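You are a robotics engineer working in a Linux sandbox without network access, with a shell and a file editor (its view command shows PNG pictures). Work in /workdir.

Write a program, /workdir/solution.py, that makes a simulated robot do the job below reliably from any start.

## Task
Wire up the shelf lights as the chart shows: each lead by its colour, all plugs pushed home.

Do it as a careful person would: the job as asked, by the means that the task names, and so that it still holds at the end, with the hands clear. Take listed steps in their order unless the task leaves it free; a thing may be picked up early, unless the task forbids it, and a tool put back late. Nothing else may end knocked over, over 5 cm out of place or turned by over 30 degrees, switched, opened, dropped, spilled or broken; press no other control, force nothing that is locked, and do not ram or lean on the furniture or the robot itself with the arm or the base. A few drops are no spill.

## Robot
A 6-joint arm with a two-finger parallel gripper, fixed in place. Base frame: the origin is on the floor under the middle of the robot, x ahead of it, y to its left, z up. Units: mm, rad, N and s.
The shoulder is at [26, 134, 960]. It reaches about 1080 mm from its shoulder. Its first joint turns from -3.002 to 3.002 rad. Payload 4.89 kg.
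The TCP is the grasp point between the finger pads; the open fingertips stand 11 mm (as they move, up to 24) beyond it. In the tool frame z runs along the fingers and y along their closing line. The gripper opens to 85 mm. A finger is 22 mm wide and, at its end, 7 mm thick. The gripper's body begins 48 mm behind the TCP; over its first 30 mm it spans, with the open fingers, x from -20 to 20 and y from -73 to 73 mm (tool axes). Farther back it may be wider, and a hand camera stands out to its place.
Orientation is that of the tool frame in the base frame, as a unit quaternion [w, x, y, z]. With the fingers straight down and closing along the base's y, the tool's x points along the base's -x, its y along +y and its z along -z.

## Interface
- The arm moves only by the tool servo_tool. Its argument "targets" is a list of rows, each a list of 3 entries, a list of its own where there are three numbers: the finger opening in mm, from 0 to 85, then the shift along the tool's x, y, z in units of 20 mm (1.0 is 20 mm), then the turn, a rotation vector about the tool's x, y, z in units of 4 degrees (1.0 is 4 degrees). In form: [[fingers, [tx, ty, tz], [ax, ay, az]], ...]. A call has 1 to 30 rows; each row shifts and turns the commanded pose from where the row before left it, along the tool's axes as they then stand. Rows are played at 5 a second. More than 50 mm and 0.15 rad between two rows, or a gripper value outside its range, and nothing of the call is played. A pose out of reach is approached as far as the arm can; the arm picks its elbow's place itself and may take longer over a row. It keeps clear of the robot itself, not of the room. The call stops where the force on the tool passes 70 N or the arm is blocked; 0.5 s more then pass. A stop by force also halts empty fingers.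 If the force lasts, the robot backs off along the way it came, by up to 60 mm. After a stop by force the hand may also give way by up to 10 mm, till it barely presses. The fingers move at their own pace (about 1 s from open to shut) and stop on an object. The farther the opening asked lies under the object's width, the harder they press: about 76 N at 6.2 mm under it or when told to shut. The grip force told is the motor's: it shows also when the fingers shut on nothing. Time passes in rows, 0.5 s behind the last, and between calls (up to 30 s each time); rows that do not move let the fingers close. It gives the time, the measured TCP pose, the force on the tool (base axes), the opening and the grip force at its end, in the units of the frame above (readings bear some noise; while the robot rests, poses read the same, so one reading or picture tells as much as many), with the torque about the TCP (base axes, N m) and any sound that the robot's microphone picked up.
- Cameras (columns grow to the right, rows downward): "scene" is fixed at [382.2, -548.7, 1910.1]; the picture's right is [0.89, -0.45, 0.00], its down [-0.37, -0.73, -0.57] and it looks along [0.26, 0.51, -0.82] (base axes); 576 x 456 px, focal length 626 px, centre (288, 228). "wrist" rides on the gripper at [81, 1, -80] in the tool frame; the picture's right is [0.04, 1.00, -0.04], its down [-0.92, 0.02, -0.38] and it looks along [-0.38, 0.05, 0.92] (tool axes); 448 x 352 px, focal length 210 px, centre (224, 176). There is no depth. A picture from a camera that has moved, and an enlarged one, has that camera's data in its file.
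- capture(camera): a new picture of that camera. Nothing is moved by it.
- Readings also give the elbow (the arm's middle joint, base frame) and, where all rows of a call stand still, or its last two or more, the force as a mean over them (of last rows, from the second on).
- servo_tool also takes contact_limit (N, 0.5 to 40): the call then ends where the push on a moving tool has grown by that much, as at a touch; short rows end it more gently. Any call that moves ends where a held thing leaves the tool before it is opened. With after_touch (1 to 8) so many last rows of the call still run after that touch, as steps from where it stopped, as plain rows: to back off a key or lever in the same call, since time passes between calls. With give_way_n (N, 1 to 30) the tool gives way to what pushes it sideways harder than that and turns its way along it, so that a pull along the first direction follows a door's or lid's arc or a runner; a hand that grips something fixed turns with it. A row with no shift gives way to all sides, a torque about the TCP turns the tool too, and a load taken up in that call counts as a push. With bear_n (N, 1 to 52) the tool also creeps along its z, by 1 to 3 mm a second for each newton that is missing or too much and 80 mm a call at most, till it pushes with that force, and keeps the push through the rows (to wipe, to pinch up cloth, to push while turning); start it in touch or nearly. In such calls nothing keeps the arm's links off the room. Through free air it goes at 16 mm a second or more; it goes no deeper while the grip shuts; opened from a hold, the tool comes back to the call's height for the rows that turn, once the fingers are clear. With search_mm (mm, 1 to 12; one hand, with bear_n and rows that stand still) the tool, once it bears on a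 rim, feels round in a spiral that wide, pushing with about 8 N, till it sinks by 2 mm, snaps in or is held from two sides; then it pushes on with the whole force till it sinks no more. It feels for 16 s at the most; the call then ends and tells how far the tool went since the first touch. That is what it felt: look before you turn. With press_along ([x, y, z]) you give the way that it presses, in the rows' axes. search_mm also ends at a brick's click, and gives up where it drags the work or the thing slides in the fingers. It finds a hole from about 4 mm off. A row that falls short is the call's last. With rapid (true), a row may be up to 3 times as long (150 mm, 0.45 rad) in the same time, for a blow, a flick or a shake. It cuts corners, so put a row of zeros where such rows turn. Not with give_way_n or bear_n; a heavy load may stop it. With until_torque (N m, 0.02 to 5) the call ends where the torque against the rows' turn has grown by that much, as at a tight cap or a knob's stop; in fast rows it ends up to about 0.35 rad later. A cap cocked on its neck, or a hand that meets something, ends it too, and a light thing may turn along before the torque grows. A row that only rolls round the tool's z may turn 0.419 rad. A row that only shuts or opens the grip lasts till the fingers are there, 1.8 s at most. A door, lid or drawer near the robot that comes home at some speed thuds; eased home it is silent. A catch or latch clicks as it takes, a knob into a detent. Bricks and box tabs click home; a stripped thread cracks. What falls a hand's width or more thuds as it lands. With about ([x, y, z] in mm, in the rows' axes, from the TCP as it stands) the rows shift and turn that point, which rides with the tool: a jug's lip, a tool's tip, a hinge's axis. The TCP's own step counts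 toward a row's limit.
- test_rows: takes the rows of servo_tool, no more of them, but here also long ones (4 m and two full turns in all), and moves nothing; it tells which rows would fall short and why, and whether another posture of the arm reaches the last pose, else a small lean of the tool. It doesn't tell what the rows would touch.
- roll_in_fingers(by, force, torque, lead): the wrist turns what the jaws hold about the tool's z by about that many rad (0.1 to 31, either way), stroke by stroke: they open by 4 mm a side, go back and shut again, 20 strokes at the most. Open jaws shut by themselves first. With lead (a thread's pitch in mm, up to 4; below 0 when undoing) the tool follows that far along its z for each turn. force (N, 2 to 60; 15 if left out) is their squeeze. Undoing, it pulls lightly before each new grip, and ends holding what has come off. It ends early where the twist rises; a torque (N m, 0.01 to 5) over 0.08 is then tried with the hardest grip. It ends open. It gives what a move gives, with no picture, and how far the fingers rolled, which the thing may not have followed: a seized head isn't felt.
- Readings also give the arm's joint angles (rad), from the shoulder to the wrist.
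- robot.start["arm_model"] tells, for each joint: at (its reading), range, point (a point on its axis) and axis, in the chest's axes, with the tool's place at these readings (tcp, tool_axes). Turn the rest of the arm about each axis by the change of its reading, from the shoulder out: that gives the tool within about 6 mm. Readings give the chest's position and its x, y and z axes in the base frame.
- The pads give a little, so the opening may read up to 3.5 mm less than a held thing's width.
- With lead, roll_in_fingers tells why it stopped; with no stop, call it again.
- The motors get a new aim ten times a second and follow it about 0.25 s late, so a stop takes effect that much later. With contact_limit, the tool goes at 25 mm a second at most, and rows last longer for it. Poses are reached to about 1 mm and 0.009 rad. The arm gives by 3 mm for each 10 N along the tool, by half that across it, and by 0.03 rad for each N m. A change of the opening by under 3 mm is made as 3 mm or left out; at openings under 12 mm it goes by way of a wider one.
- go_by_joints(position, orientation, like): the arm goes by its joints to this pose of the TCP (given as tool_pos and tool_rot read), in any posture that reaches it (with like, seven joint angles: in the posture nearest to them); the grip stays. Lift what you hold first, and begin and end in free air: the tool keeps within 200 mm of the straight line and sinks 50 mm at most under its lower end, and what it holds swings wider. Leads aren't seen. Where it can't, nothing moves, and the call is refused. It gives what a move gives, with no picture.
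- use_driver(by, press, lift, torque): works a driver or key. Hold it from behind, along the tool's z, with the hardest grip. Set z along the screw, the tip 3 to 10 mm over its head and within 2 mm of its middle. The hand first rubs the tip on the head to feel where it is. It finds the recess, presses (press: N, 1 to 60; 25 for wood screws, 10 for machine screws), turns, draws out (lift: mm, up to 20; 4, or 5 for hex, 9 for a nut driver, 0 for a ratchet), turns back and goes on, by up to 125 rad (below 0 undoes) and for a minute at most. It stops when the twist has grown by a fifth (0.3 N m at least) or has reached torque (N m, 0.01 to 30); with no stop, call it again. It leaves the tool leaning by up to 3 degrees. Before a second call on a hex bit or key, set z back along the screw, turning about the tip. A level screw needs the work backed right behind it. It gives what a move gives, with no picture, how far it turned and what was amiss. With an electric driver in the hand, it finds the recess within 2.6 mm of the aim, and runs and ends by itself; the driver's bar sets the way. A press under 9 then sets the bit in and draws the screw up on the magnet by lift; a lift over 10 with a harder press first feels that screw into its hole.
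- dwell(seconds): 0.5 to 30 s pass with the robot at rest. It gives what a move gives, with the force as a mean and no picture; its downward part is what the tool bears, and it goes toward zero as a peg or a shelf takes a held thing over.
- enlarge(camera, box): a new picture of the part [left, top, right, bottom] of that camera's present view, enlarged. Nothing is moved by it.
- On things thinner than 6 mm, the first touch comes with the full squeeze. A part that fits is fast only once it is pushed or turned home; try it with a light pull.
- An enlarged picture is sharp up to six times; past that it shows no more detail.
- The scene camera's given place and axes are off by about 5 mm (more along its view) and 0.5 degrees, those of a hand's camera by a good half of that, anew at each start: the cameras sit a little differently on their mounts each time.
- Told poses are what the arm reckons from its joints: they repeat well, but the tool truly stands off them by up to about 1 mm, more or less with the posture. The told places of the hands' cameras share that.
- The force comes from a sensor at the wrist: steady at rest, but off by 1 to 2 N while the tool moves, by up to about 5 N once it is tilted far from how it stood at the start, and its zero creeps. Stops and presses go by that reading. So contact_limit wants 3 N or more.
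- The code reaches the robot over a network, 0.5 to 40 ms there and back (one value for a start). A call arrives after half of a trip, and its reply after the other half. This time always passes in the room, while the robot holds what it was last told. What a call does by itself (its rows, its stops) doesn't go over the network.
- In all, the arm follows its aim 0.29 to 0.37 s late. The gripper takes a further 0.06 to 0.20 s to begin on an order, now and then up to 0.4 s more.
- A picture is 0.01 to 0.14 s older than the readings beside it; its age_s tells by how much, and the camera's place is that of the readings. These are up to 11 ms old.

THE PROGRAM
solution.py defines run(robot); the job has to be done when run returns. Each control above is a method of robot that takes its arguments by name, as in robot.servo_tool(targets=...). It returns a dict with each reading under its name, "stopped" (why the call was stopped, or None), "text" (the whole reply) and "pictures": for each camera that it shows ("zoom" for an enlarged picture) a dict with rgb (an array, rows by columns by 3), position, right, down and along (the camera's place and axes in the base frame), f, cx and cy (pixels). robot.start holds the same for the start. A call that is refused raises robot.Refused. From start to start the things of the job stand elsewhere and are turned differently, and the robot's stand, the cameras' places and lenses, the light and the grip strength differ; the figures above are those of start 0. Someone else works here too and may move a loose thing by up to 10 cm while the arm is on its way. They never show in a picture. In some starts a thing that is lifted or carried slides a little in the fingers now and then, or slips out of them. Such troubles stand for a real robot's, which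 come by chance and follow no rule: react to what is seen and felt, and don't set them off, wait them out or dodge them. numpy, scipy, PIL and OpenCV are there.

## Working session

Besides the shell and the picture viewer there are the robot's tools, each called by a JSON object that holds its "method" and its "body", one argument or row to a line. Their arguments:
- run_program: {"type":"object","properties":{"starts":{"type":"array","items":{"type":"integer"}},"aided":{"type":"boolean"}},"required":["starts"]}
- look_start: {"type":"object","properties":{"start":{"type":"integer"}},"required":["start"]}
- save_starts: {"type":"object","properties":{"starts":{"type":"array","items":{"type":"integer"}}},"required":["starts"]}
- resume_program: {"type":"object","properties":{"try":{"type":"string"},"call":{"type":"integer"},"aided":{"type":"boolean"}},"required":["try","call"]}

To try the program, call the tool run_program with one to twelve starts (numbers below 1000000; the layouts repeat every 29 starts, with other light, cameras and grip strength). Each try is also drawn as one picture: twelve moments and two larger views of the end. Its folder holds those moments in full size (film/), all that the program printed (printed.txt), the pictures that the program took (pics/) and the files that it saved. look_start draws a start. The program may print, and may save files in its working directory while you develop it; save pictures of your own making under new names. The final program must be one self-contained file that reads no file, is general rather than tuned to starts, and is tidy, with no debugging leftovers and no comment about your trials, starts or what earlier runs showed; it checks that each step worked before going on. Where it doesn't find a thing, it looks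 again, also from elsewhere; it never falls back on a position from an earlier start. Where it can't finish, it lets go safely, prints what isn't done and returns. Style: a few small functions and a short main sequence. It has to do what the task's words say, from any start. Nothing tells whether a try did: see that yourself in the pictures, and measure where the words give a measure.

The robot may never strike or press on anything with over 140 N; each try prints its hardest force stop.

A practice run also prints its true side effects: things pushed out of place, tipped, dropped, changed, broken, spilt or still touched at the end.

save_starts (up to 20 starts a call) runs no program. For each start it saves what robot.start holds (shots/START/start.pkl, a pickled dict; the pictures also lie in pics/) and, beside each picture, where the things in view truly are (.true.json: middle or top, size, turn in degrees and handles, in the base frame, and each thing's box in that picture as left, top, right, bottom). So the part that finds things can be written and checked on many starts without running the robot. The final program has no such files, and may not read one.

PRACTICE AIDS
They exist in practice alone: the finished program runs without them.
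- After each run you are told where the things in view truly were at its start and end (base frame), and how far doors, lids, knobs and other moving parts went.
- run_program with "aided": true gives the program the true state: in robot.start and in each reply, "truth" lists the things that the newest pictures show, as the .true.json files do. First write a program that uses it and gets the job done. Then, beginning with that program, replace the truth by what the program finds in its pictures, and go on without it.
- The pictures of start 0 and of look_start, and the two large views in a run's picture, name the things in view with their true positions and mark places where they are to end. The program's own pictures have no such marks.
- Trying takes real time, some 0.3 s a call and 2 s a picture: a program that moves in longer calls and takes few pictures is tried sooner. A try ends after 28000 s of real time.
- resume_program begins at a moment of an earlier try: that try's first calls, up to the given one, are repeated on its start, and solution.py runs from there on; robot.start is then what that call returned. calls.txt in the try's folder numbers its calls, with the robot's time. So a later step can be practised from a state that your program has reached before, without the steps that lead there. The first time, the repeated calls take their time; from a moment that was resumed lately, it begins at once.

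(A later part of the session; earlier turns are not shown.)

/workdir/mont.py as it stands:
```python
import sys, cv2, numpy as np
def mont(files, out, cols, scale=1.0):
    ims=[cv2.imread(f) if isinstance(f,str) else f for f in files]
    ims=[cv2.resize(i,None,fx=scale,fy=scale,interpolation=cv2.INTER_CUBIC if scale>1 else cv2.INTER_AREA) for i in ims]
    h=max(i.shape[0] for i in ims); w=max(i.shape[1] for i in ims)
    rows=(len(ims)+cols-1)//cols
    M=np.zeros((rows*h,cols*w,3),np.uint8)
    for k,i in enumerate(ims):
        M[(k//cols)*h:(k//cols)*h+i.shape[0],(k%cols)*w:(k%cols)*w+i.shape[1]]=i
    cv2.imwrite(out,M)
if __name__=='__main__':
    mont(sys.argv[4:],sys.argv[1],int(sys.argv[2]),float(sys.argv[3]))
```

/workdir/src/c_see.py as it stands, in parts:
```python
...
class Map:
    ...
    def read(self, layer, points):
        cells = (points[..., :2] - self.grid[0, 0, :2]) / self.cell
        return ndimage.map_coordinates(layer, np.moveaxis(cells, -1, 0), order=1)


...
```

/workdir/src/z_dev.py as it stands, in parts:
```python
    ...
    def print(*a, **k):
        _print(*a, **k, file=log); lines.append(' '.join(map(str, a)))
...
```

```bash
cd /workdir && cut -c1-170 runs/010_start3/log.txt | grep -v 'out of reach' | sed 's/array//g' | head -130
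```

```text
BA [ 1.5  1.1 -4.3 -4.   2.8 -1.8] [3 3 4 7 4 4 4 3 3 3] 0 0.08173915689228044 [3.5 4.6 3.4]
table 0.4 edge -210.0
0 t 62.1 ('black', ([-189.,  166.,    5.]), 1.51, 0.0, True, 0.0)
   recheck (([-188.5,  166.3,    6.2]), ([1.5, 0. , 0. ]), 0.84, True)
   touch -0.2 off [-0.1 -0.3 -0.2] width 12.5
   tail aim [-210. -300.    5.] -inf end -26.0
   push 24 snap False off [-3.8 -0.3  0.8] [-0.3 -0.3  0.1] 12.5
   push 40 snap True off [0.3 0.3 0.9] [-31.8  -9.3   6.6] 12.5
   seat 0 [-1.   0.5  0. ] 0.01 0.95
1 t 130.7 ('black', ([-192.,  492.,    5.]), 3.92, 0.0, False, 1.3)
   recheck (([-191.6,  491.8,    6.2]), ([ 3.9,  0. , -0.2]), 0.83, False)
   touch -0.5 off [ 0.2 -0.6 -0.4] width 12.5
   aside [-105.  480.   30.] 3.91
2 t 172.2 ('black', ([-108.,  479.,    5.]), 4.39, 0.0, True, 0.0)
   recheck (([-107.3,  477.3,    6.2]), ([4.4, 0. , 0. ]), 0.86, True)
   touch -0.1 off [ 0.2  0.3 -0. ] width 12.5
   push 24 snap False off [-3.5  0.1  1. ] [-2.   0.2  2.6] 12.5
   push 40 snap True off [1.2 0.1 1. ] [-34.4  -6.5  11.3] 12.5
   seat 1 [-0.9  0.6  0. ] -0.02 0.97
3 t 225.7 ('red', ([-37., 126.,   5.]), 0.83, 0.0, True, 0.1)
   recheck (([-35.7, 126.3,   6.2]), ([0.8, 0.2, 0. ]), 0.99, True)
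   touch -0.2 off [-0.3  0.2 -0.2] width 12.5
   tail aim [-148.  335.    5.] 37.0 end 609.0
   push 24 snap False off [-3.6 -0.1  0.8] [-1.5  1.3  1.3] 12.5
   push 40 snap False off [-3.2  0.1  0.8] [-4.4 -0.1  2.9] 12.5
   FAILED
4 t 299.6 ('red', ([-85., 541.,   5.]), 0.11, 0.0, True, 0.0)
   recheck (([-85. , 541.1,   6.2]), ([0.1, 0. , 0. ]), 1.0, True)
   touch -0.0 off [ 0.   0.2 -0. ] width 12.5
   tail aim [-151.  343.    5.] 37.0 end 617.0
   push 24 snap False off [-4.3  0.3  0.6] [-2.1  0.5  1.6] 12.5
   push 40 snap True off [0.9 0.2 0.9] [-33.9  -6.    8.5] 12.5
   seat 2 [-1.3  0.4  0. ] 0.0 0.99
5 t 359.1 ('red', ([-184.,  348.,    5.]), 4.47, 0.0, True, 0.0)
   recheck (([-183.4,  347.6,    6.2]), ([4.5, 0. , 0. ]), 0.99, True)
   touch -0.1 off [ 0.3 -0.1 -0. ] width 12.9
   push 24 snap False off [-4.6 -0.3  0.3] [1.1 0.9 0. ] 12.5
   push 40 snap True off [ 0.8 -0.1  0.6] [-34.5  -6.    6.3] 12.5
   seat 3 [-1.4 -0.5  0. ] 0.0 0.99
6 t 412.4 ('blue', ([-133.,  247.,    5.]), 5.19, 0.0, True, 0.0)
   recheck (([-132.2,  246. ,    6.2]), ([5.2, 0. , 0. ]), 0.99, True)
   touch -0.1 off [ 0.5  0.3 -0. ] width 12.5
   tail aim [-153.  350.    5.] 35.0 end -84.0
   push 24 snap False off [-3.7 -0.4  0.6] [-0.9  1.   0.5] 12.5
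   push 40 snap True off [ 0.6 -0.3  0.8] [-36.5  -0.2  10.3] 12.5
   seat 9 [-0.5 -0.2  0. ] 0.01 0.99
7 t 477.6 ('blue', ([-183.,  323.,    5.]), 1.45, 0.0, True, 0.0)
   recheck (([-182.5,  323.7,    6.2]), ([1.4, 0. , 0. ]), 1.0, True)
   touch -0.3 off [-0.5  0.  -0.2] width 12.5
   push 24 snap False off [-2.9 -0.2  0.2] [-1.1  0.  -0.2] 12.5
   push 40 snap False off [-1.3  0.1  0.8] [-3.  -1.3  2.4] 12.5
   seat 6 [-3.4  0.   0. ] 0.0 0.99
   push 24 snap False off [-3.1 -0.   0.8] [-4.  -1.5  3.2] 12.5
   push 40 snap True off [-0.1 -0.1  1.2] [-41.9  -4.9  10.4] 12.5
8 t 545.2 ('green', ([-122.,  141.,    5.]), 2.9, 0.0, False, 1.3)
   recheck (([-122. ,  141.1,    6.2]), ([2.9, 0. , 0.2]), 1.0, False)
   touch -0.6 off [ 0.4  0.3 -0.6] width 12.9
   aside [-85. 170.  30.] 2.9
9 t 586.6 ('green', ([-90., 171.,   5.]), 2.51, 0.0, True, 0.0)
   recheck (([-90.2, 170.7,   6.2]), ([2.5, 0. , 0. ]), 0.94, True)
   touch -0.1 off [ 0.  -0.1 -0.1] width 13.3
   tail aim [-74. 483.   5.] 38.0 end 89.0
   push 24 snap False off [-2.8 -0.6  0.5] [-1.  -0.1 -0.2] 13.3
   push 40 snap False off [-2.3 -0.5  0.2] [-2.7  0.9  2.9] 13.3
   FAILED
10 t 649.5 ('green', ([-83., 106.,   5.]), 0.12, 0.0, True, 0.0)
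   recheck (([-82.6, 105.8,   6.2]), ([0.1, 0. , 0. ]), 0.81, True)
   touch 1.8 off [0.3 0.2 1.9] width 13.7
   tail aim [-74. 483.   5.] 38.0 end 89.0
   push 24 snap False off [-3.  -0.2  2. ] [ 0.9 -0.3  4. ] 13.7
   push 40 snap True off [ 3.1 -0.3  2.4] [-30.9  -0.1  18.4] 13.7
   seat 8 [-8.4 -0.3  0. ] 0.03 0.8
   push 24 snap False off [-8.1 -0.1  0.5] [-3.  -0.8  4.7] 13.7
   FAILED
11 t 716.2 ('green', ([-77.,  80.,   5.]), 2.61, 42.0, False, 1.8)
   recheck None
   FAILED
12 t 736.3 ('green', ([-45.,  79.,   5.]), 4.06, 78.0, False, 2.0)
   recheck None
   FAILED
13 t 755.2 ('green', ([-46., 219.,   5.]), 4.86, 222.0, False, 3.0)
   recheck (([-45.9, 214.8,   2.2]), ([4.8, 0. , 0. ]), 1.0, False)
   touch 3.5 off [-0.3  0.6  3.6]    FAILED
14 t 778.2 ('green', ([-78.,  80.,   5.]), 2.68, 42.0, False, 3.0)
   recheck None
   FAILED
15 t 798.6 ('green', ([-45.,  79.,   5.]), 4.06, 78.0, False, 3.2)
   recheck None
   FAILED
16 t 817.7 ('green', ([-46., 284.,   5.]), 1.47, 42.0, False, 4.0)
   recheck (([-45.7, 281.5,   2.2]), ([1.5, 0. , 0. ]), 0.98, False)
   touch -0.1 off [ 0.2 -0.6 -0. ] width 1.2
   aside [-85. 200.  16.] 1.12
17 t 852.0 ('green', ([-86., 248.,   5.]), 2.38, 0.0, True, 2.3)
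   recheck (([-86.8, 248.8,   6.2]), ([2.4, 0.2, 0. ]), 0.96, True)
   touch -0.0 off [-0.1 -1.   0. ] width 13.7
   tail aim [-74. 483.   5.] 38.0 end 89.0
   [call 493 t 886 stopped in row 4: the force on the tool changed by as much as was asked; the commanded pose now lies on the ro [] F [-0.9, 2.0, 1.3] w 13.3]
   FAILED
18 t 900.6 ('green', ([-31., 197.,   5.]), 6.06, 72.0, False, 4.2)
   recheck (([-26.7, 197.1,   2.2]), ([6.1, 0. , 0. ]), 0.79, False)
   touch -0.0 off [-0.4  0.5  0.1] width 2.7
   aside [-135.  230.   16.] -0.29
19 t 935.3 ('green', ([-67., 127.,   5.]), 11.49, 96.0, False, 2.1)
   recheck (([-64.7, 126.6,   2.2]), ([11.5,  0. ,  0. ]), 0.95, False)
   touch -0.2 off [-0.3  0.1 -0.1] width 2.7
   aside [-115.  220.   16.] -1.08
20 t 969.6 ('green', ([-100.,  235.,    5.]), 4.65, 0.0, True, 1.9)
   recheck (([-99.8, 234.3,   6.2]), ([4.7, 0. , 0. ]), 0.85, True)
   touch 7.3 off [-0.2  0.6  7.3] width 1.2
   FAILED
21 t 998.7 ('green', ([-93., 232.,   5.]), 4.9, 0.0, True, 3.1)
   recheck (([-92.8, 231.9,   6.2]), ([4.9, 0. , 0. ]), 0.89, True)
   touch 3.4 off [ 0.6 -0.5  3.5] width 14.0
   aside [-75. 220.  30.] 4.9
22 t 1030.8 ('green', ([-73., 221.,   5.]), 4.88, 0.0, True, 0.0)
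   recheck (([-74.8, 220.1,   6.2]), ([4.9, 0. , 0. ]), 0.9, True)
   touch -0.1 off [-0.3  0.1 -0. ] width 13.7
   tail aim [-74. 483.   5.] 38.0 end 89.0
   [call 599 t 1057 stopped in row 4: the force on the tool changed by as much as was asked; the commanded pose now lies on the ro [] F [-0.1, 0.6, 0.7] w 13.7]
   FAILED
23 t 1071.9 ('green', ([-78., 138.,   5.]), 4.78, 0.0, True, 0.0)
   recheck (([-77.9, 139.5,   6.2]), ([4.8, 0. , 0. ]), 0.99, True)
   touch 0.0 off [0.7 0.2 0.1] width 12.5
   tail aim [-74. 483.   5.] 38.0 end 89.0
   [call 624 t 1095 stopped in row 4: the force on the tool changed by as much as was asked; the commanded pose now lies on the ro [] F [0.5, 0.5, 1.6] w 12.9]
   FAILED
24 t 1109.1 ('green', ([-91., 131.,   5.]), 4.63, 0.0, True, 1.2)
   recheck (([-90.5, 132.4,   6.2]), ([4.6, 0. , 0. ]), 0.99, True)
```

```bash
cd /workdir && R=runs/010_start1; ls $R/*failed.png; python3 - <<'E'
import glob,mont
R='runs/010_start1'
fs=sorted(glob.glob(R+'/*failed.png'))[:5]
out=[]
for f in fs:
    n=int(f.split('/d')[-1][:3]); 
    b=glob.glob(R+'/d%03d_before.png'%(n-1)); out+=b
mont.mont(out+fs,'v/b.png',5,0.7)
E
```

```text
runs/010_start1/d005_failed.png
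runs/010_start1/d016_failed.png
runs/010_start1/d068_failed.png
runs/010_start1/d088_failed.png
runs/010_start1/d093_failed.png
runs/010_start1/d098_failed.png
runs/010_start1/d116_failed.png
runs/010_start1/d121_failed.png
runs/010_start1/d126_failed.png
```

View /workdir/v/b.png

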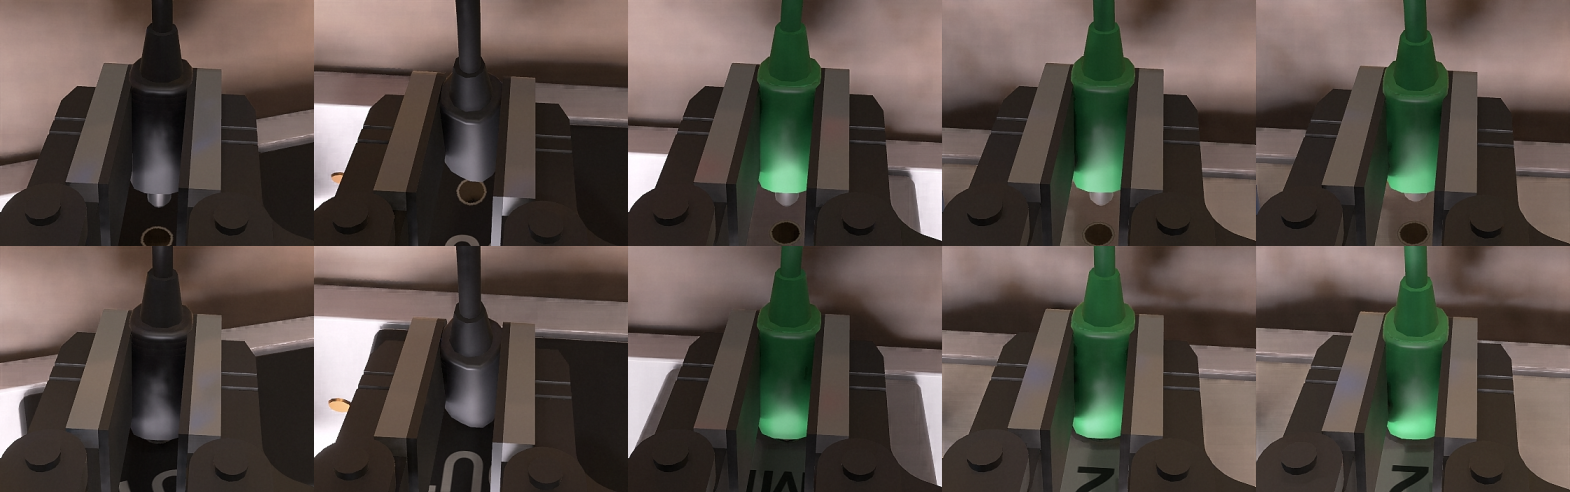

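```bash
cd /workdir && python3 - <<'E'
import glob,mont,pickle,cv2,numpy as np
out=[]
for R in sorted(glob.glob('runs/010_start*')):
  for f in sorted(glob.glob(R+'/*taken.pkl')):
    d=pickle.load(open(f,'rb'))
    if d['width']>13.1:
        im=cv2.imread(f[:-3]+'png'); cv2.putText(im,'%s %s w%.1f p%.2f r%.2f'%(R[-2:],f[-13:-10],d['width'],d['angles'][1],d['angles'][2]),(5,25),0,0.7,(255,255,255),2); out.append(im)
print(len(out))
mont.mont(out[:15],'v/b.png',5,0.7)
R='runs/010_start3'
fs=sorted(glob.glob(R+'/*over.jpg'))
mont.mont([cv2.imread(fs[i])[:280] for i in (0,8,9,10,11,17,18,22,23,30,36,44)],'v/a.png',2,0.75)
E
```

```text
13
```

View /workdir/v/b.png

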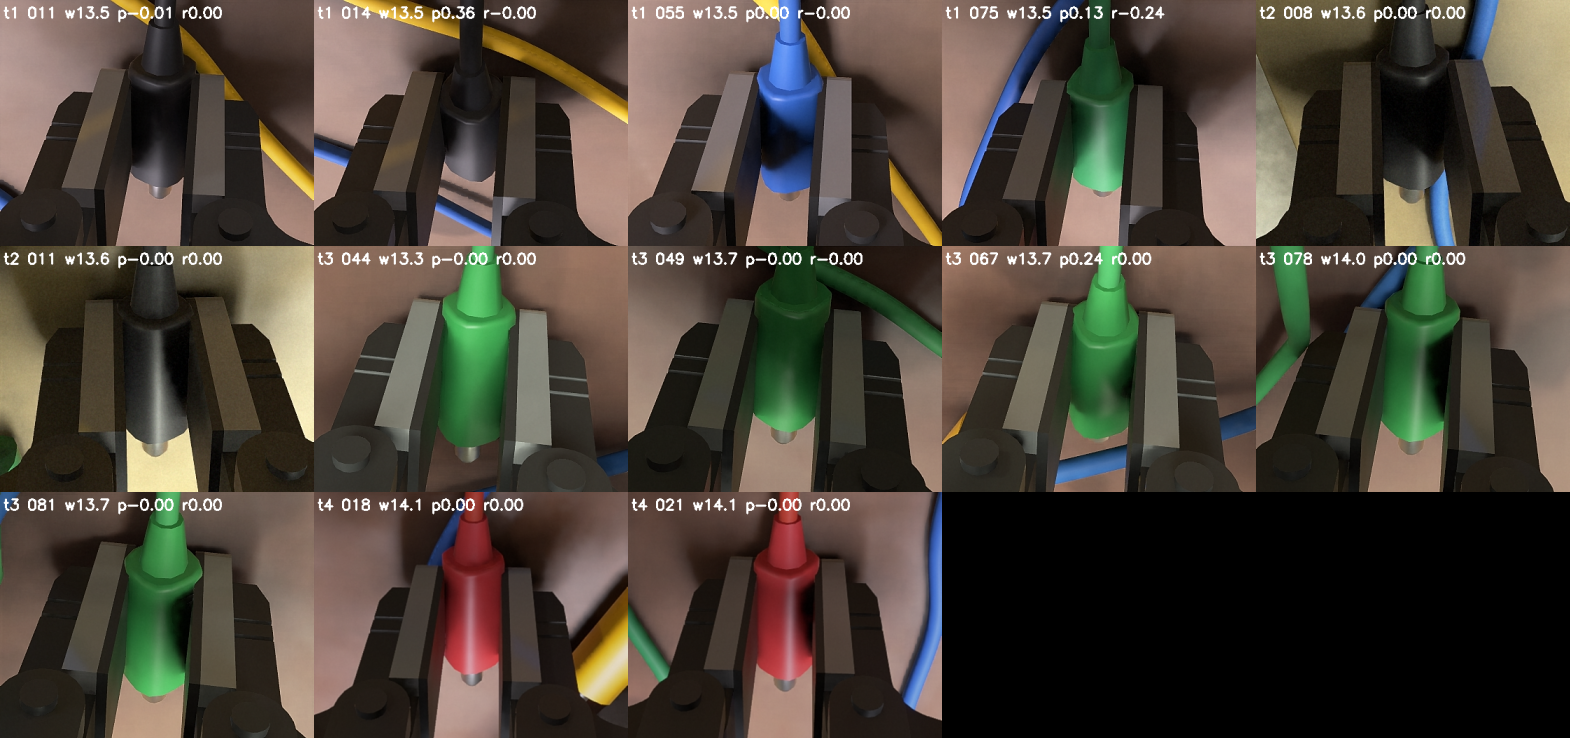

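View /workdir/v/a.png

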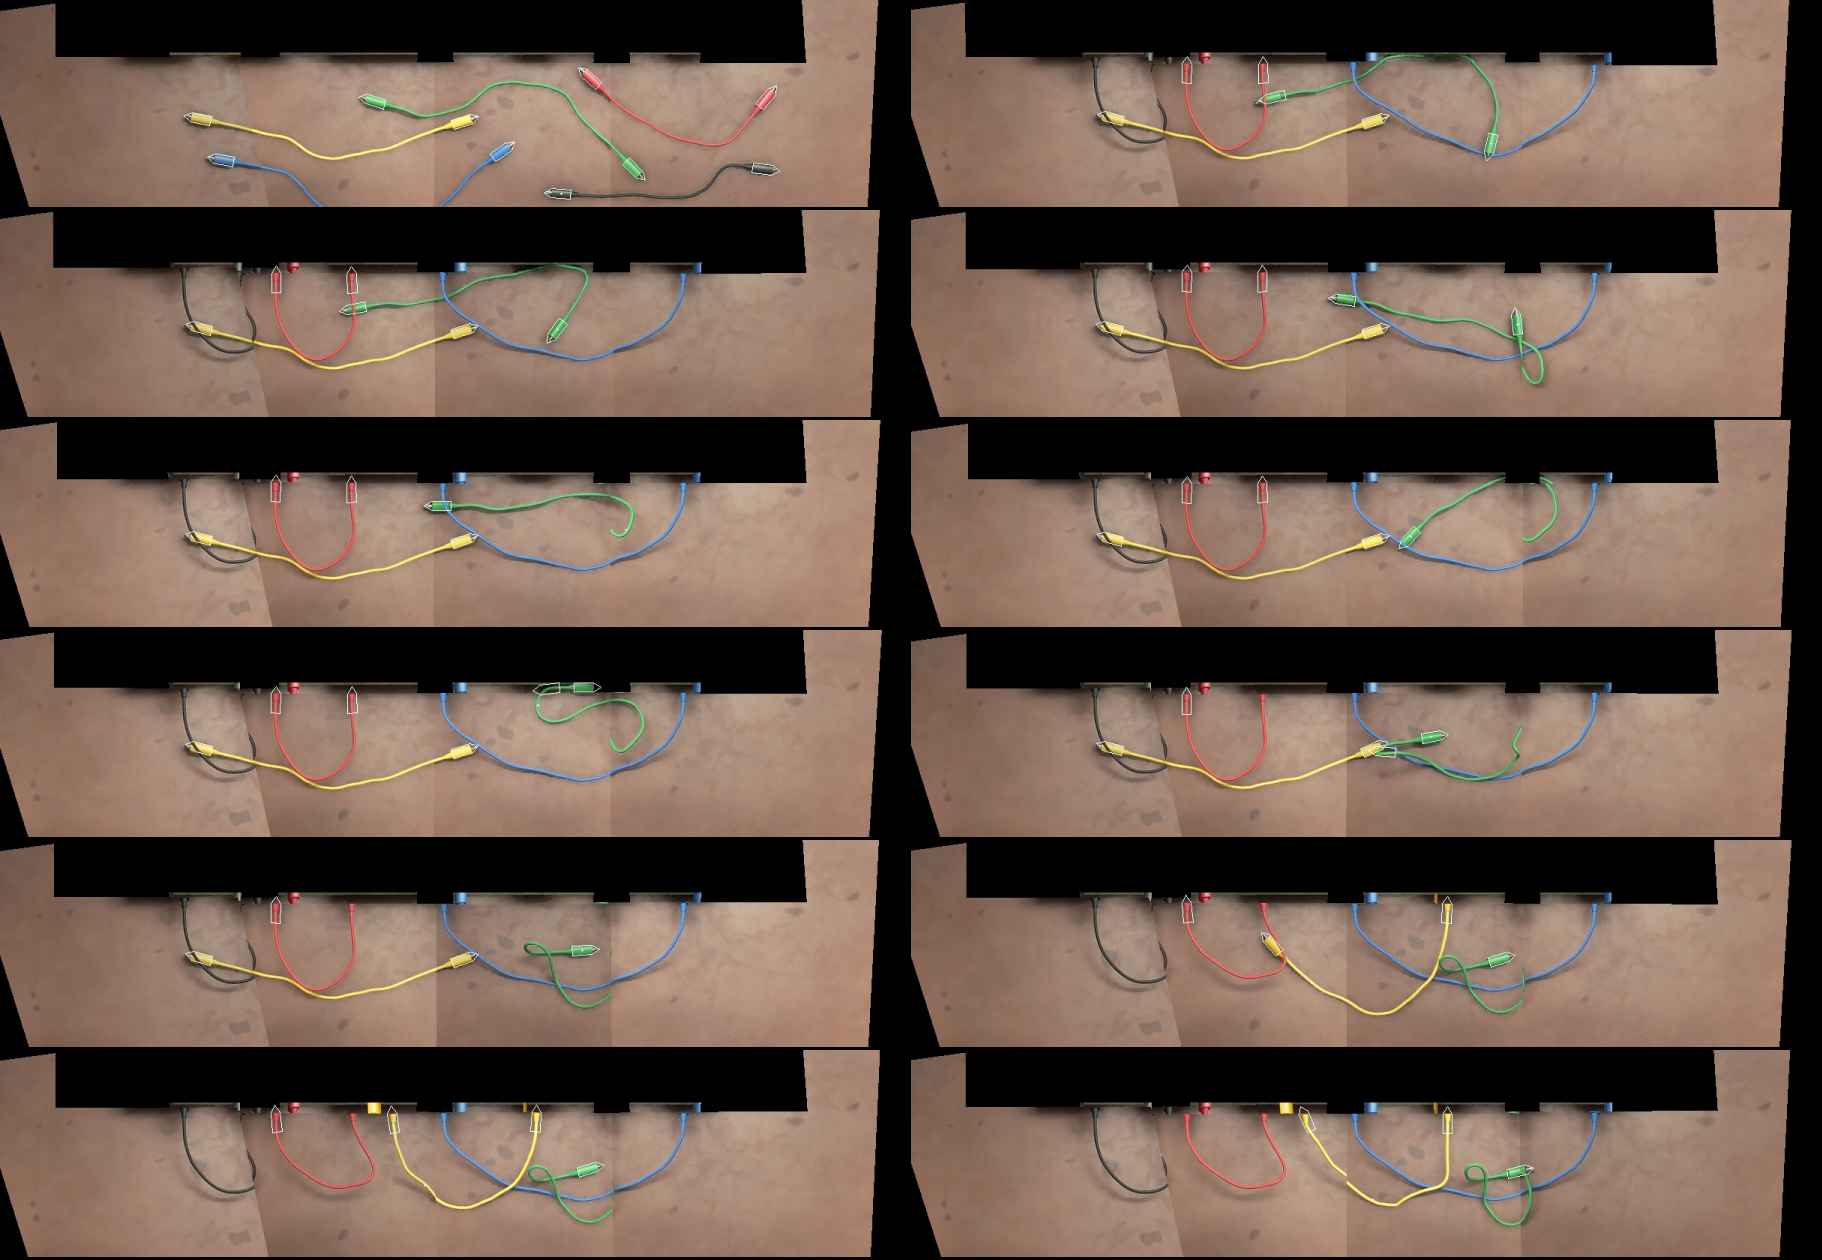

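```bash
cd /workdir && grep -h -B3 'seat [4578]' runs/010_start3/log.txt | cut -c1-120| tail -32; python3 - <<'E'
import glob,mont,pickle,cv2,numpy as np
R='runs/010_start3'
fs=sorted(glob.glob(R+'/*seat.jpg'))
mont.mont(fs[-6:],'v/a.png',6,1.2)
E
for s in 2 4 5 7; do echo == $s; grep -h -B3 FAILED runs/010_start$s/log.txt | cut -c1-150 | sed 's/array//g'| grep -v seat; grep table runs/010_start$s/log.txt; grep -c 'push 40' runs/010_start$s/log.txt; done
```

```text
   tail aim [-74. 483.   5.] 38.0 end 89.0
   push 24 snap False off [-3.  -0.2  2. ] [ 0.9 -0.3  4. ] 13.7
   push 40 snap True off [ 3.1 -0.3  2.4] [-30.9  -0.1  18.4] 13.7
   seat 8 [-8.4 -0.3  0. ] 0.03 0.8
--
   tail aim [-73. 501.   5.] 36.0 end 147.0
   push 24 snap False off [-4.6 -0.2  0.5] [-0.9  0.3  0.4] 12.5
   push 40 snap True off [ 0.8 -0.2  0.6] [-36.   -3.4   8.6] 12.5
   seat 7 [-1.5  0.   0. ] 0.0 0.98
--
   touch -0.1 off [-1.   0.7 -0. ] width 12.5
   push 24 snap False off [-3.9 -0.2  0.3] [1.6 0.1 0.3] 12.5
   push 40 snap False off [-1.2 -0.3  0. ] [-0.1  0.1  1.2] 12.5
   seat 4 [-3.5  0.   0. ] 0.0 0.99
== 2
10 t 574.5 ('green', ([-96., 107.,   5.]), 4.66, 60.0, False, 1.9)
   recheck None
   FAILED
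--
   recheck (([-99.2, 483.9,   6.2]), ([1.8, 0. , 0. ]), 0.92, True)
   touch 0.0 off [ 0.1 -0.2  0.1] width 12.5
   [call 477 t 843 stopped in row 15: the force on the tool changed by as much as was asked; the commanded pose now lies on the r [] F [0.4, 1.9, -0.5
   FAILED
table 1.1 edge -211.0
1
== 4
20 t 911.6 ('yellow', ([-143.,  228.,    5.]), 4.26, 0.0, True, 0.7)
   recheck None
   FAILED
21 t 929.8 ('yellow', ([-143.,  227.,    5.]), 4.27, 0.0, True, 1.9)
   recheck None
   FAILED
22 t 948.1 ('yellow', ([-103.,  346.,    5.]), 4.5, 126.0, False, 2.3)
   recheck None
   FAILED
23 t 965.6 ('yellow', ([-115.,  299.,    5.]), 4.37, 78.0, False, 2.0)
   recheck None
   FAILED
table 154.4 edge -209.0
2
== 5
   tail aim [-211. -300.    5.] -inf end -26.0
   push 24 snap False off [-2.6 -0.4  1.3] [-2.5 -0.8  2.2] 11.9
   push 40 snap False off [-1.6  0.1  1.2] [-5.3 -2.8  2.1] 11.9
   FAILED
--
   recheck (([-91.3, 488.6,   6.2]), ([1.1, 0. , 0. ]), 0.99, True)
   touch 0.2 off [0.3 0.1 0.2] width 11.9
   [call 494 t 831 stopped in row 10: the force on the tool changed by as much as was asked; the commanded pose now lies on the r [] F [1.2, 1.5, -0.8
   FAILED
table 0.8 edge -211.0
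1
== 7
7 t 469.8 ('blue', ([-93., 396.,   5.]), 1.22, 0.0, True, 0.7)
   recheck (([-92.7, 396.7,   6.2]), ([1.2, 0. , 0. ]), 0.87, True)
   touch 7.2 off [0.4 0.2 7.2] width 0.0
   FAILED
--
   recheck (([-75.8, 488.5,   6.2]), ([1.4, 0. , 0. ]), 0.99, True)
   touch 0.1 off [0.4 0.3 0.2] width 11.9
   [call 510 t 909 stopped in row 12: the force on the tool changed by as much as was asked; the commanded pose now lies on the r [] F [0.9, 1.9, -0.7
   FAILED
table 0.5 edge -211.0
2
```

View /workdir/v/a.png

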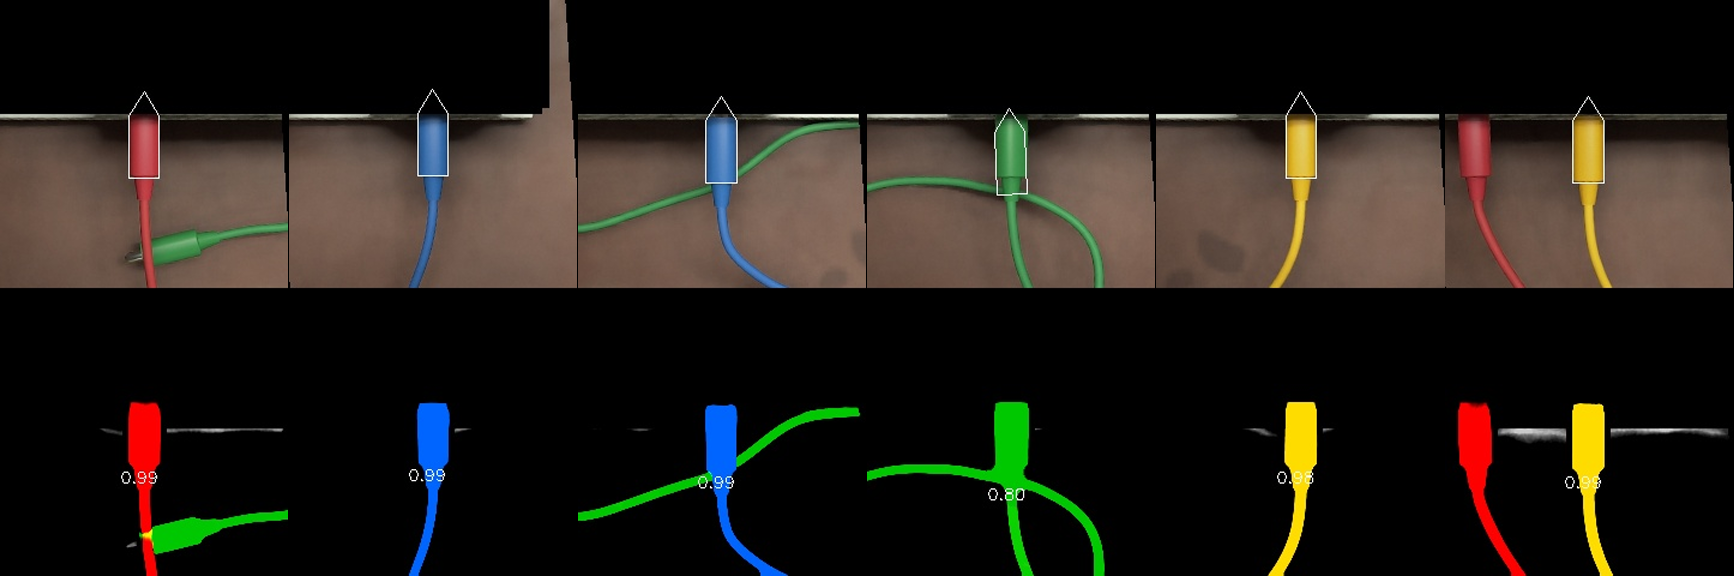

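```bash
cd /workdir && grep -A6 'seat 4' runs/010_start3/log.txt | cut -c1-220 | head -4; grep -B7 -A8 -m1 FAILED runs/010_start5/log.txt | cut -c1-150| sed 's/array//g'; tail -32 runs/010_start1/log.txt | cut -c1-150| sed 's/array//g'; cat > ev.py <<'E'
import glob,re,os,cv2
def steps(R):
    """list of (header+lines, files) per step"""
    txt=open(R+'/log.txt').read()
    parts=re.split(r'\n(?=\d+ t )',txt)[1:]
    fs=sorted(f for f in glob.glob(R+'/d[0-9][0-9][0-9]_*') if not f.endswith('pkl'))
    groups=[]
    for f in fs:
        if 'over' in f: groups.append([])
        if groups: groups[-1].append(f)
    return list(zip(parts,groups))
def lab(f,t,half=False):
    im=cv2.imread(f)
    if half: im=im[:im.shape[0]//2].copy()
    cv2.putText(im,t,(3,14),0,0.45,(255,255,255),1); return im
E
python3 - <<'E'
from ev import *
import mont
out=[]
for R in sorted(glob.glob('runs/010_start*'))+['runs/009_start0']:
    if R.endswith('t3'): continue
    for t,fs in steps(R):
        if 'recheck None' in t:
            h=t.split('\n')[0]
            out.append(lab([f for f in fs if 'close' in f][0],R[-2:]+' '+h.split()[0]+' '+h.split("'")[1]+' '+h.split(',')[-3]))
print(len(out))
mont.mont(out[:16],'v/a.png',8,0.95)
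E
```

```text
   seat 4 [-3.5  0.   0. ] 0.0 0.99
   push 24 snap False off [-3.5 -0.1  0.1] [-0.3 -0.8  1.9] 12.5
   push 40 snap False off [-3.  -0.2  0.4] [-4.4 -2.8  4.3] 12.5
   FAILED
   aside [-96. 130.  30.] 1.54
1 t 102.7 ('black', ([-95., 128.,   5.]), 1.52, 0.0, True, 0.0)
   recheck (([-95.3, 130.9,   6.2]), ([1.5, 0. , 0. ]), 0.9, True)
   touch -0.1 off [ 0.2 -0.2 -0.1] width 11.9
   tail aim [-211. -300.    5.] -inf end -26.0
   push 24 snap False off [-2.6 -0.4  1.3] [-2.5 -0.8  2.2] 11.9
   push 40 snap False off [-1.6  0.1  1.2] [-5.3 -2.8  2.1] 11.9
   FAILED
2 t 173.2 ('black', ([-87., 684.,   5.]), 0.33, 0.0, True, 0.9)
   recheck (([-87.1, 684.5,   6.2]), ([0.3, 0.5, 0. ]), 0.8, True)
   touch 3.6 off [ 0.3 -0.6  3.7] width 11.9
   aside [-76. 660.  30.] 0.34
3 t 206.1 ('black', ([-76., 661.,   5.]), 0.29, 0.0, True, 0.0)
   recheck (([-75.8, 661.4,   6.2]), ([0.3, 0. , 0. ]), 0.88, True)
   touch -0.0 off [ 0.3 -0.4  0. ] width 11.9
   tail aim [-211. -300.    5.] -inf end -26.0
   push 24 snap False off [-4.9  0.1  1.6] [-1.6 -0.8  2.6] 12.5
   push 40 snap False off [-3.6 -0.1  1.8] [-4.2  0.3  2.4] 12.5
   FAILED
32 t 1443.2 ('yellow', ([-86., 187.,   5.]), 5.84, 0.0, True, 4.2)
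   recheck (([-87.2, 187.1,   6.2]), ([5.8, 0. , 0. ]), 0.96, True)
   touch 0.3 off [-0.2 -0.1  0.4] width 12.5
   tail aim [-72. 505.   5.] 36.0 end 151.0
   push 24 snap False off [-5.3 -0.2  1.9] [-4.3 -0.2  3.4] 12.5
   push 40 snap False off [-2.7 -0.1  1.4] [-3.2  0.5  1.8] 12.5
   FAILED
33 t 1499.3 ('yellow', ([-161.,  227.,    5.]), 5.68, 84.0, False, 5.1)
   recheck (([-161.8,  227.4,    2.2]), ([5.7, 0. , 0. ]), 1.0, False)
   touch 0.5 off [ 0.3 -0.3  0.5] width 1.3
   aside [-155.  350.   16.] -1.63
34 t 1537.0 ('yellow', ([-155.,  266.,    5.]), 4.7, 0.0, True, 3.0)
   recheck (([-153.4,  266.1,    6.2]), ([4.8, 0. , 0. ]), 0.97, True)
   touch 0.3 off [ 0.1 -0.2  0.4] width 12.5
   tail aim [-76. 504.   5.] 36.0 end 150.0
   push 24 snap False off [-5.6 -0.   0.7] [-0.8 -0.3 -0.4] 12.5
   push 40 snap True off [ 0.2 -0.1  0.8] [-39.2  -2.1   8. ] 12.5
   seat 7 [-2.  0.  0.] 0.0 0.98
35 t 1596.2 ('yellow', ([-143.,  483.,    5.]), 1.48, 0.0, True, 0.1)
   recheck (([-143.3,  481.6,    6.2]), ([1.5, 0. , 0. ]), 0.96, True)
   touch 0.5 off [0.1 0.2 0.5] width 12.7
   push 24 snap False off [-4.4 -0.3  0.6] [-1.1 -0.4  2.1] 12.7
   push 40 snap True off [ 1.5 -0.2  0.4] [-39.8  -7.    8.2] 12.7
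   seat 4 [-1.5 -0.5  0. ] 0.0 0.95
36 t 1649.9 None
37 t 1663.2 None
38 t 1673.6 None
39 t 1685.8 None
Not done: a plug is still out on these leads: black
12
```

View /workdir/v/a.png

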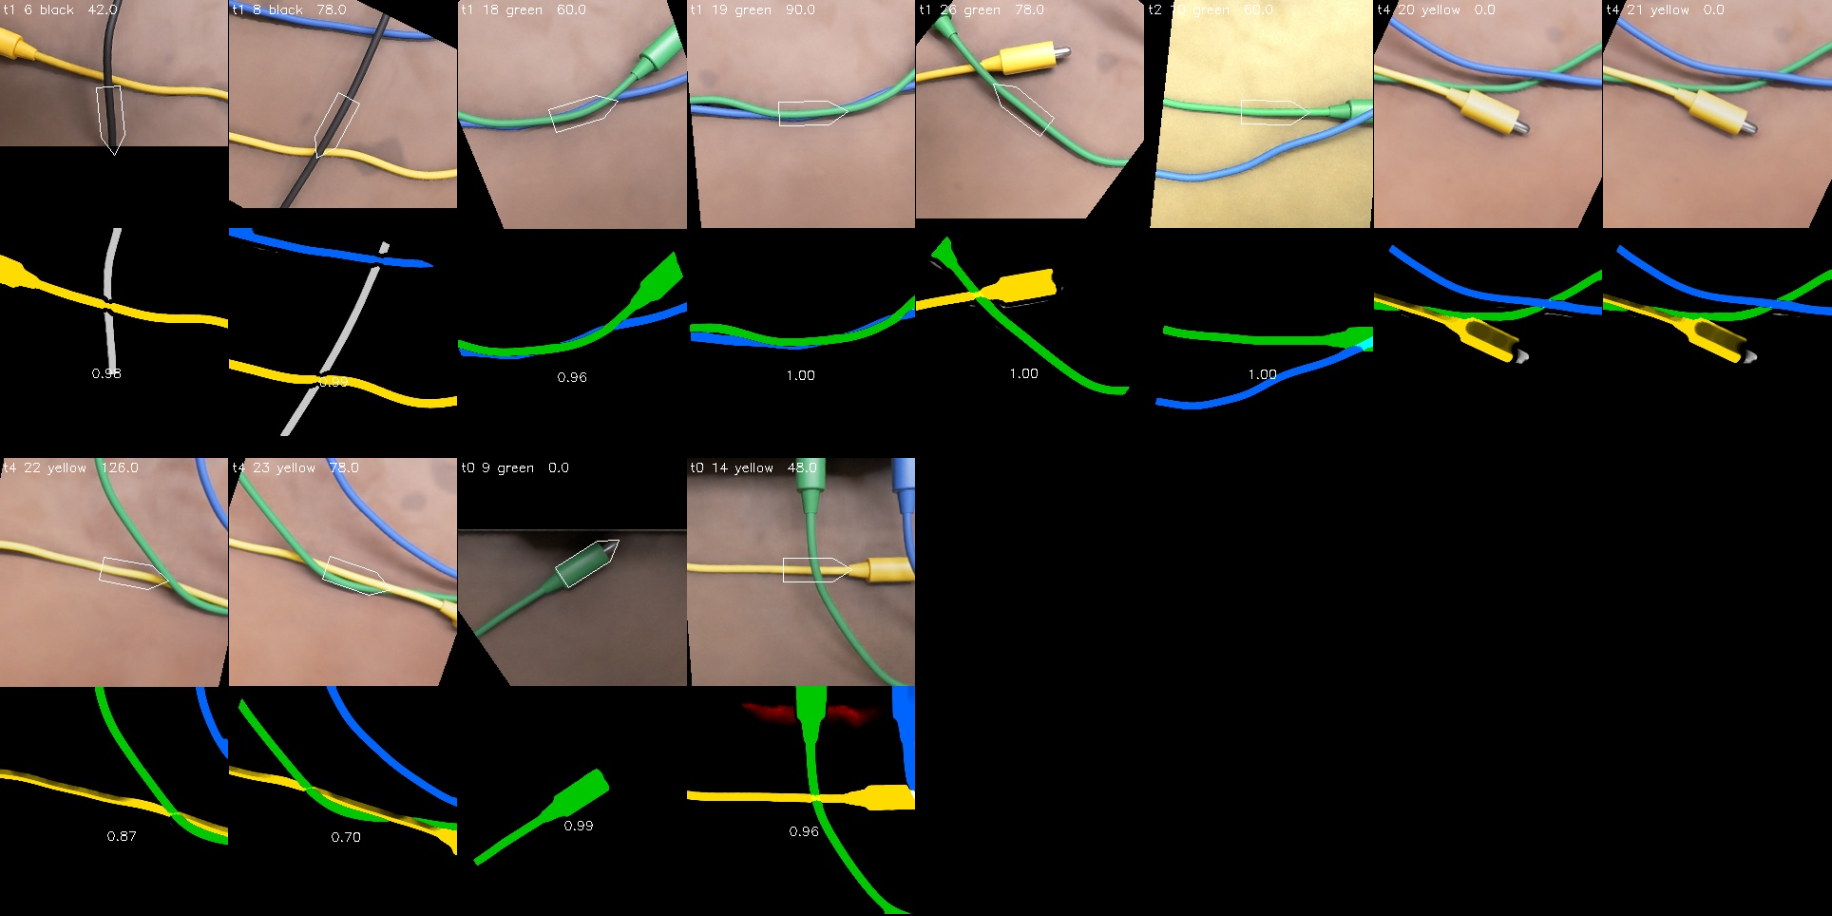

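```bash
cd /workdir && sed -n 18,30p runs/010_start5/log.txt | cut -c1-150| sed 's/array//g'; grep -h push runs/010_start[2457]/log.txt | cut -c1-80; python3 - <<'E'
from ev import *
import mont,pickle
st=steps('runs/010_start5')
fs=[f for t,g in st[1:4:2] for f in g if f.endswith('png')]
for f in fs:
    d=pickle.load(open(f[:-3]+'pkl','rb')); print(f,d['pos'].round(1),d['angles'].round(2),d['held'].round(1))
mont.mont(fs,'v/a.png',3,1.1)
E
```

```text
   aside [-76. 660.  30.] 0.34
3 t 206.1 ('black', ([-76., 661.,   5.]), 0.29, 0.0, True, 0.0)
   recheck (([-75.8, 661.4,   6.2]), ([0.3, 0. , 0. ]), 0.88, True)
   touch -0.0 off [ 0.3 -0.4  0. ] width 11.9
   tail aim [-211. -300.    5.] -inf end -26.0
   push 24 snap True off [ 0.2 -0.3  0.5] [-2.2 -1.7 -0.2] 11.9
   seat 0 [-0.9  0.7  0. ] 0.03 0.95
4 t 251.6 ('black', ([-140.,  464.,    5.]), 4.72, 0.0, True, 0.7)
   recheck (([-140.1,  463.1,    6.2]), ([4.7, 0. , 0. ]), 0.9, True)
   touch 4.0 off [-0.2 -0.1  4.1] width 11.9
   aside [-66. 510.  30.] 4.71
5 t 288.8 ('black', ([-81., 480.,   5.]), 5.2, 0.0, True, 0.9)
   recheck (([-81.4, 478.7,   6.2]), ([5.2, 0.4, 0. ]), 0.83, True)
   push 24 snap True off [0.4 0.1 1.1] [-1.5 -0.4  2.3] 12.5
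   push 24 snap True off [0.8 0.4 1.4] [-1.8 -0.1  2.4] 13.3
   push 24 snap True off [-0.3  0.3  1. ] [-1.9 -1.2  0.7] 12.8
   push 24 snap True off [0.3 0.5 1.3] [-2.3 -0.2  2.4] 12.5
   push 24 snap False off [-5.1  0.4  1.2] [-0.7 -0.1  2.6] 12.5
   push 40 snap True off [0.7 0.1 1.2] [-3.9  1.6  3. ] 12.5
   push 24 snap True off [-0.5  0.4  0.9] [-2.6 -0.4  1.9] 12.5
   push 24 snap True off [0.2 0.4 1. ] [-2.8 -0.1  2.8] 12.5
   push 24 snap True off [0.3 0.3 0.9] [-3.9  1.4  0.9] 12.5
   push 24 snap True off [0.1 0.4 1.3] [-3.1  1.4  3.2] 12.5
   push 24 snap True off [-0.2  0.3  1.2] [-2.1  0.1  2.4] 12.5
   push 24 snap True off [0.6 0.  0. ] [-2.8 -1.3  0.8] 12.8
   push 24 snap True off [ 1.5  0.2 -0.2] [-1.2 -0.7  0.1] 12.8
   push 24 snap True off [ 1.2  0.1 -1.8] [-1.2 -0.1 -2.3] 12.8
   push 24 snap True off [1.7 0.1 0. ] [-1.7  0.3  0.7] 14.1
   push 24 snap True off [ 0.7  0.1 -1.8] [-0.5  0.3 -2.9] 12.8
   push 24 snap True off [0.9 0.  0.1] [-3.2  0.2  0.4] 12.8
   push 24 snap True off [ 0.9  0.2 -0. ] [-0.8 -0.  -0.3] 12.8
   push 24 snap True off [-0.  -0.1 -0.7] [-1.7  1.6 -1. ] 12.8
   push 24 snap True off [ 0.2 -0.1 -0.1] [-2.2  0.   0.7] 12.8
   push 24 snap True off [ 0.4  0.  -0.2] [-3.1 -0.8 -0.5] 12.8
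   push 24 snap False off [-2.4 -0.2  0.8] [-2.3 -0.5  1. ] 12.8
   push 40 snap False off [-1.1  0.1  0.5] [-40.2  -5.7  10.3] 12.8
   push 24 snap False off [-2.8  0.  -0.3] [-2.3 -0.6  0.9] 14.1
   push 40 snap False off [-1.3  0.2 -0.6] [-39.5  -5.3   5.7] 14.1
   push 24 snap False off [-2.6 -0.4  1.3] [-2.5 -0.8  2.2] 11.9
   push 40 snap False off [-1.6  0.1  1.2] [-5.3 -2.8  2.1] 11.9
   push 24 snap True off [ 0.2 -0.3  0.5] [-2.2 -1.7 -0.2] 11.9
   push 24 snap True off [ 0.2 -0.1  0.1] [-3.9 -3.4  0.4] 11.9
   push 24 snap True off [0.8 0.1 0.3] [-1.4  0.1 -0.1] 11.9
   push 24 snap True off [ 1.1  0.2 -0.1] [-1.1 -0.1 -1.3] 11.9
   push 24 snap True off [0.8 0.1 0.2] [-1.  -0.5 -0.4] 11.9
   push 24 snap True off [ 1.4 -0.1 -0.1] [-4.  -3.2  0.5] 11.9
   push 24 snap True off [0.6 0.1 0.2] [-3.1 -3.4  0. ] 11.9
   push 24 snap True off [ 1.2 -0.1  0. ] [-1.5  0.3 -1.3] 11.9
   push 24 snap True off [0.5 0.  0.1] [-1.5  0.1 -0.6] 11.9
   push 24 snap True off [ 0.7 -0.1  0.3] [-0.4 -1.2 -0.5] 11.9
   push 24 snap True off [ 1.4 -0.1  0.1] [-3.6 -0.2 -3.3] 11.9
   push 24 snap False off [-2.6  0.1 -0.8] [-2.5 -0.6 -1.6] 11.9
   push 40 snap False off [ 1.   0.8 -1.5] [-35.6  -9.1  -0.4] 11.9
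   push 24 snap True off [ 0.9  0.2 -0.7] [-2.3  0.4 -1.2] 11.9
   push 24 snap True off [ 0.3  0.  -0. ] [-1.8  0.5 -0.2] 11.9
   push 24 snap True off [ 0.9 -0.1 -0.5] [-3.8 -2.4  0. ] 11.9
   push 24 snap True off [ 1.   0.2 -0.7] [-1.8 -0.  -1.8] 11.9
   push 24 snap True off [ 0.7 -0.  -0.5] [-2.1 -0.1  0.1] 11.9
   push 24 snap True off [ 1.3  0.3 -0.1] [-2.   0.1 -1.2] 11.9
   push 24 snap True off [ 0.7 -0.1 -0.2] [-1.5 -0.   0.1] 11.9
   push 24 snap True off [ 0.6  0.  -2. ] [-1.7 -0.2 -3.6] 11.9
   push 24 snap True off [ 0.   0.2 -1. ] [-2.5  0.4 -1.5] 11.9
   push 24 snap False off [-3.7 -0.2  0. ] [-2.9 -0.3 -0.9] 11.9
   push 40 snap False off [ 0.6  0.6 -1.3] [-35.7  -7.8   0.4] 11.9
runs/010_start5/d006_taken.png [-95.3 129.1  24.1] [ 1.49  0.   -0.  ] [-1.8  0.  18.3]
runs/010_start5/d007_before.png [-33.5 669.6  52.8] [ 0.   -0.    0.12] [-1.8  0.  18.3]
runs/010_start5/d008_failed.png [-16.3 669.7  53.5] [ 0.   -0.02  0.11] [-1.8  0.  18.3]
runs/010_start5/d014_taken.png [-76.9 660.7  24.2] [ 0.29 -0.   -0.  ] [-1.3  0.  18.3]
runs/010_start5/d015_before.png [-33.6 669.9  52.2] [-0.   -0.    0.12] [-1.3  0.  18.3]
```

View /workdir/v/a.png

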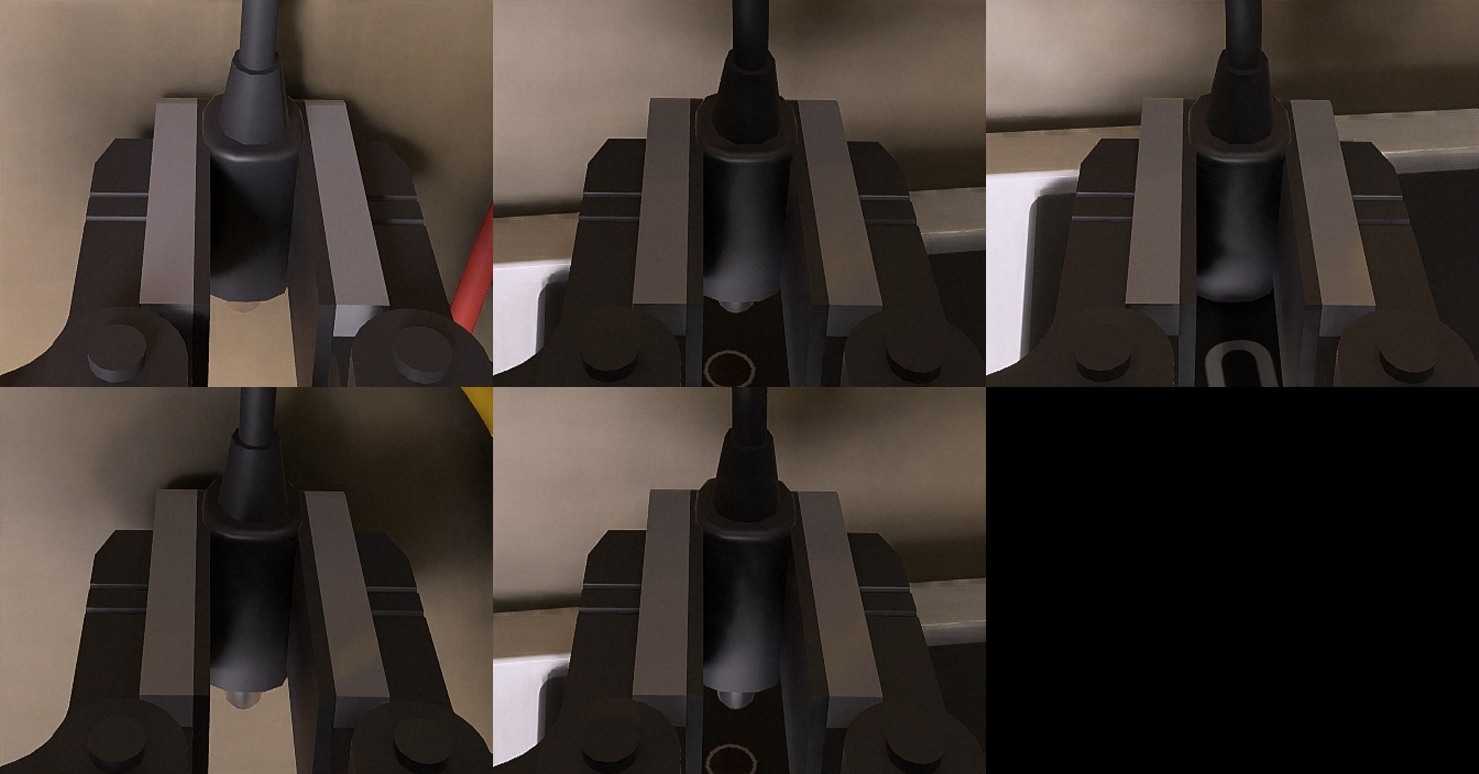

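```bash
cd /workdir && for s in 4 7; do grep -h 'seat' runs/010_start$s/log.txt | awk '{printf "%s:%s%s ", $2,$3,$4}'; echo; done; python3 - <<'E'
from ev import *
import mont,numpy as np
out=[]
for s in (4,7):
    R='runs/010_start%d'%s
    ls=[l for l in open(R+'/log.txt') if 'seat' in l]
    fs=sorted(glob.glob(R+'/*seat.jpg'))
    for l,f in zip(ls,fs):
        g=float(l.split('[')[1].split()[0])
        if g<-2.6: out.append(lab(f,'%d %s'%(s,l.strip())))
mont.mont(out,'v/a.png',6,1.2)
def feat(p): 
    l=np.log(p[::-1]+8.); return np.array([l[0]-l[1],l[1]-l[2],l.max()])
st=steps('runs/010_start4'); im=cv2.imread([f for f in st[20][1] if 'close' in f][0])[:240]
for p in (im[116,120],im[124,116],im[160,120],im[40,200]): print(p[::-1],feat(p).round(2))
for t,g in steps('runs/010_start2'):
    if "'yellow'" in t and ', 0.0, True' in t:
        im=cv2.imread([f for f in g if 'close' in f][0])[:240]
        for p in (im[116,120],im[124,116],im[160,120],im[40,200]): print(p[::-1],feat(p).round(2))
        break
E
```

```text
0:[-2.60. 1:[-2.40.5 2:[-2.0. 3:[-2.10. 9:[-1.90. 6:[-1.60. 8:[-1.50.2 5:[-1.50. 7:[-2.60. 4:[-3.0. 0:[-2.50.1 1:[-2.10.6 2:[-2.0.5 3:[-3.11.4 4:[-2.50. 5:[-1.90. 6:[-1.7-0.4 7:[-2.60. 8:[-1.50.4 9:[-1.50. 
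0:[-3.0.8 1:[-0.0.8 2:[-0.30.4 3:[-0.50. 9:[1.0.6 6:[0.5 8:[0.50.2 5:[0.6 7:[-0.1-0.2 4:[0.0.3 0:[-3.40.2 1:[-0.30.8 2:[-0.4-0.2 3:[-0.1-0.3 4:[-0.50. 5:[0.5 6:[0.7 7:[0.10.4 8:[0.10.6 9:[0.60.6 
[241 235 221] [0.02 0.06 5.52]
[226 190  67] [0.17 0.97 5.46]
[195 152 136] [0.24 0.11 5.31]
[195 159 147] [0.2  0.07 5.31]
[232 230 181] [0.01 0.23 5.48]
[221 213 106] [0.04 0.66 5.43]
[187 167 117] [0.11 0.34 5.27]
[196 181 140] [0.08 0.24 5.32]
```

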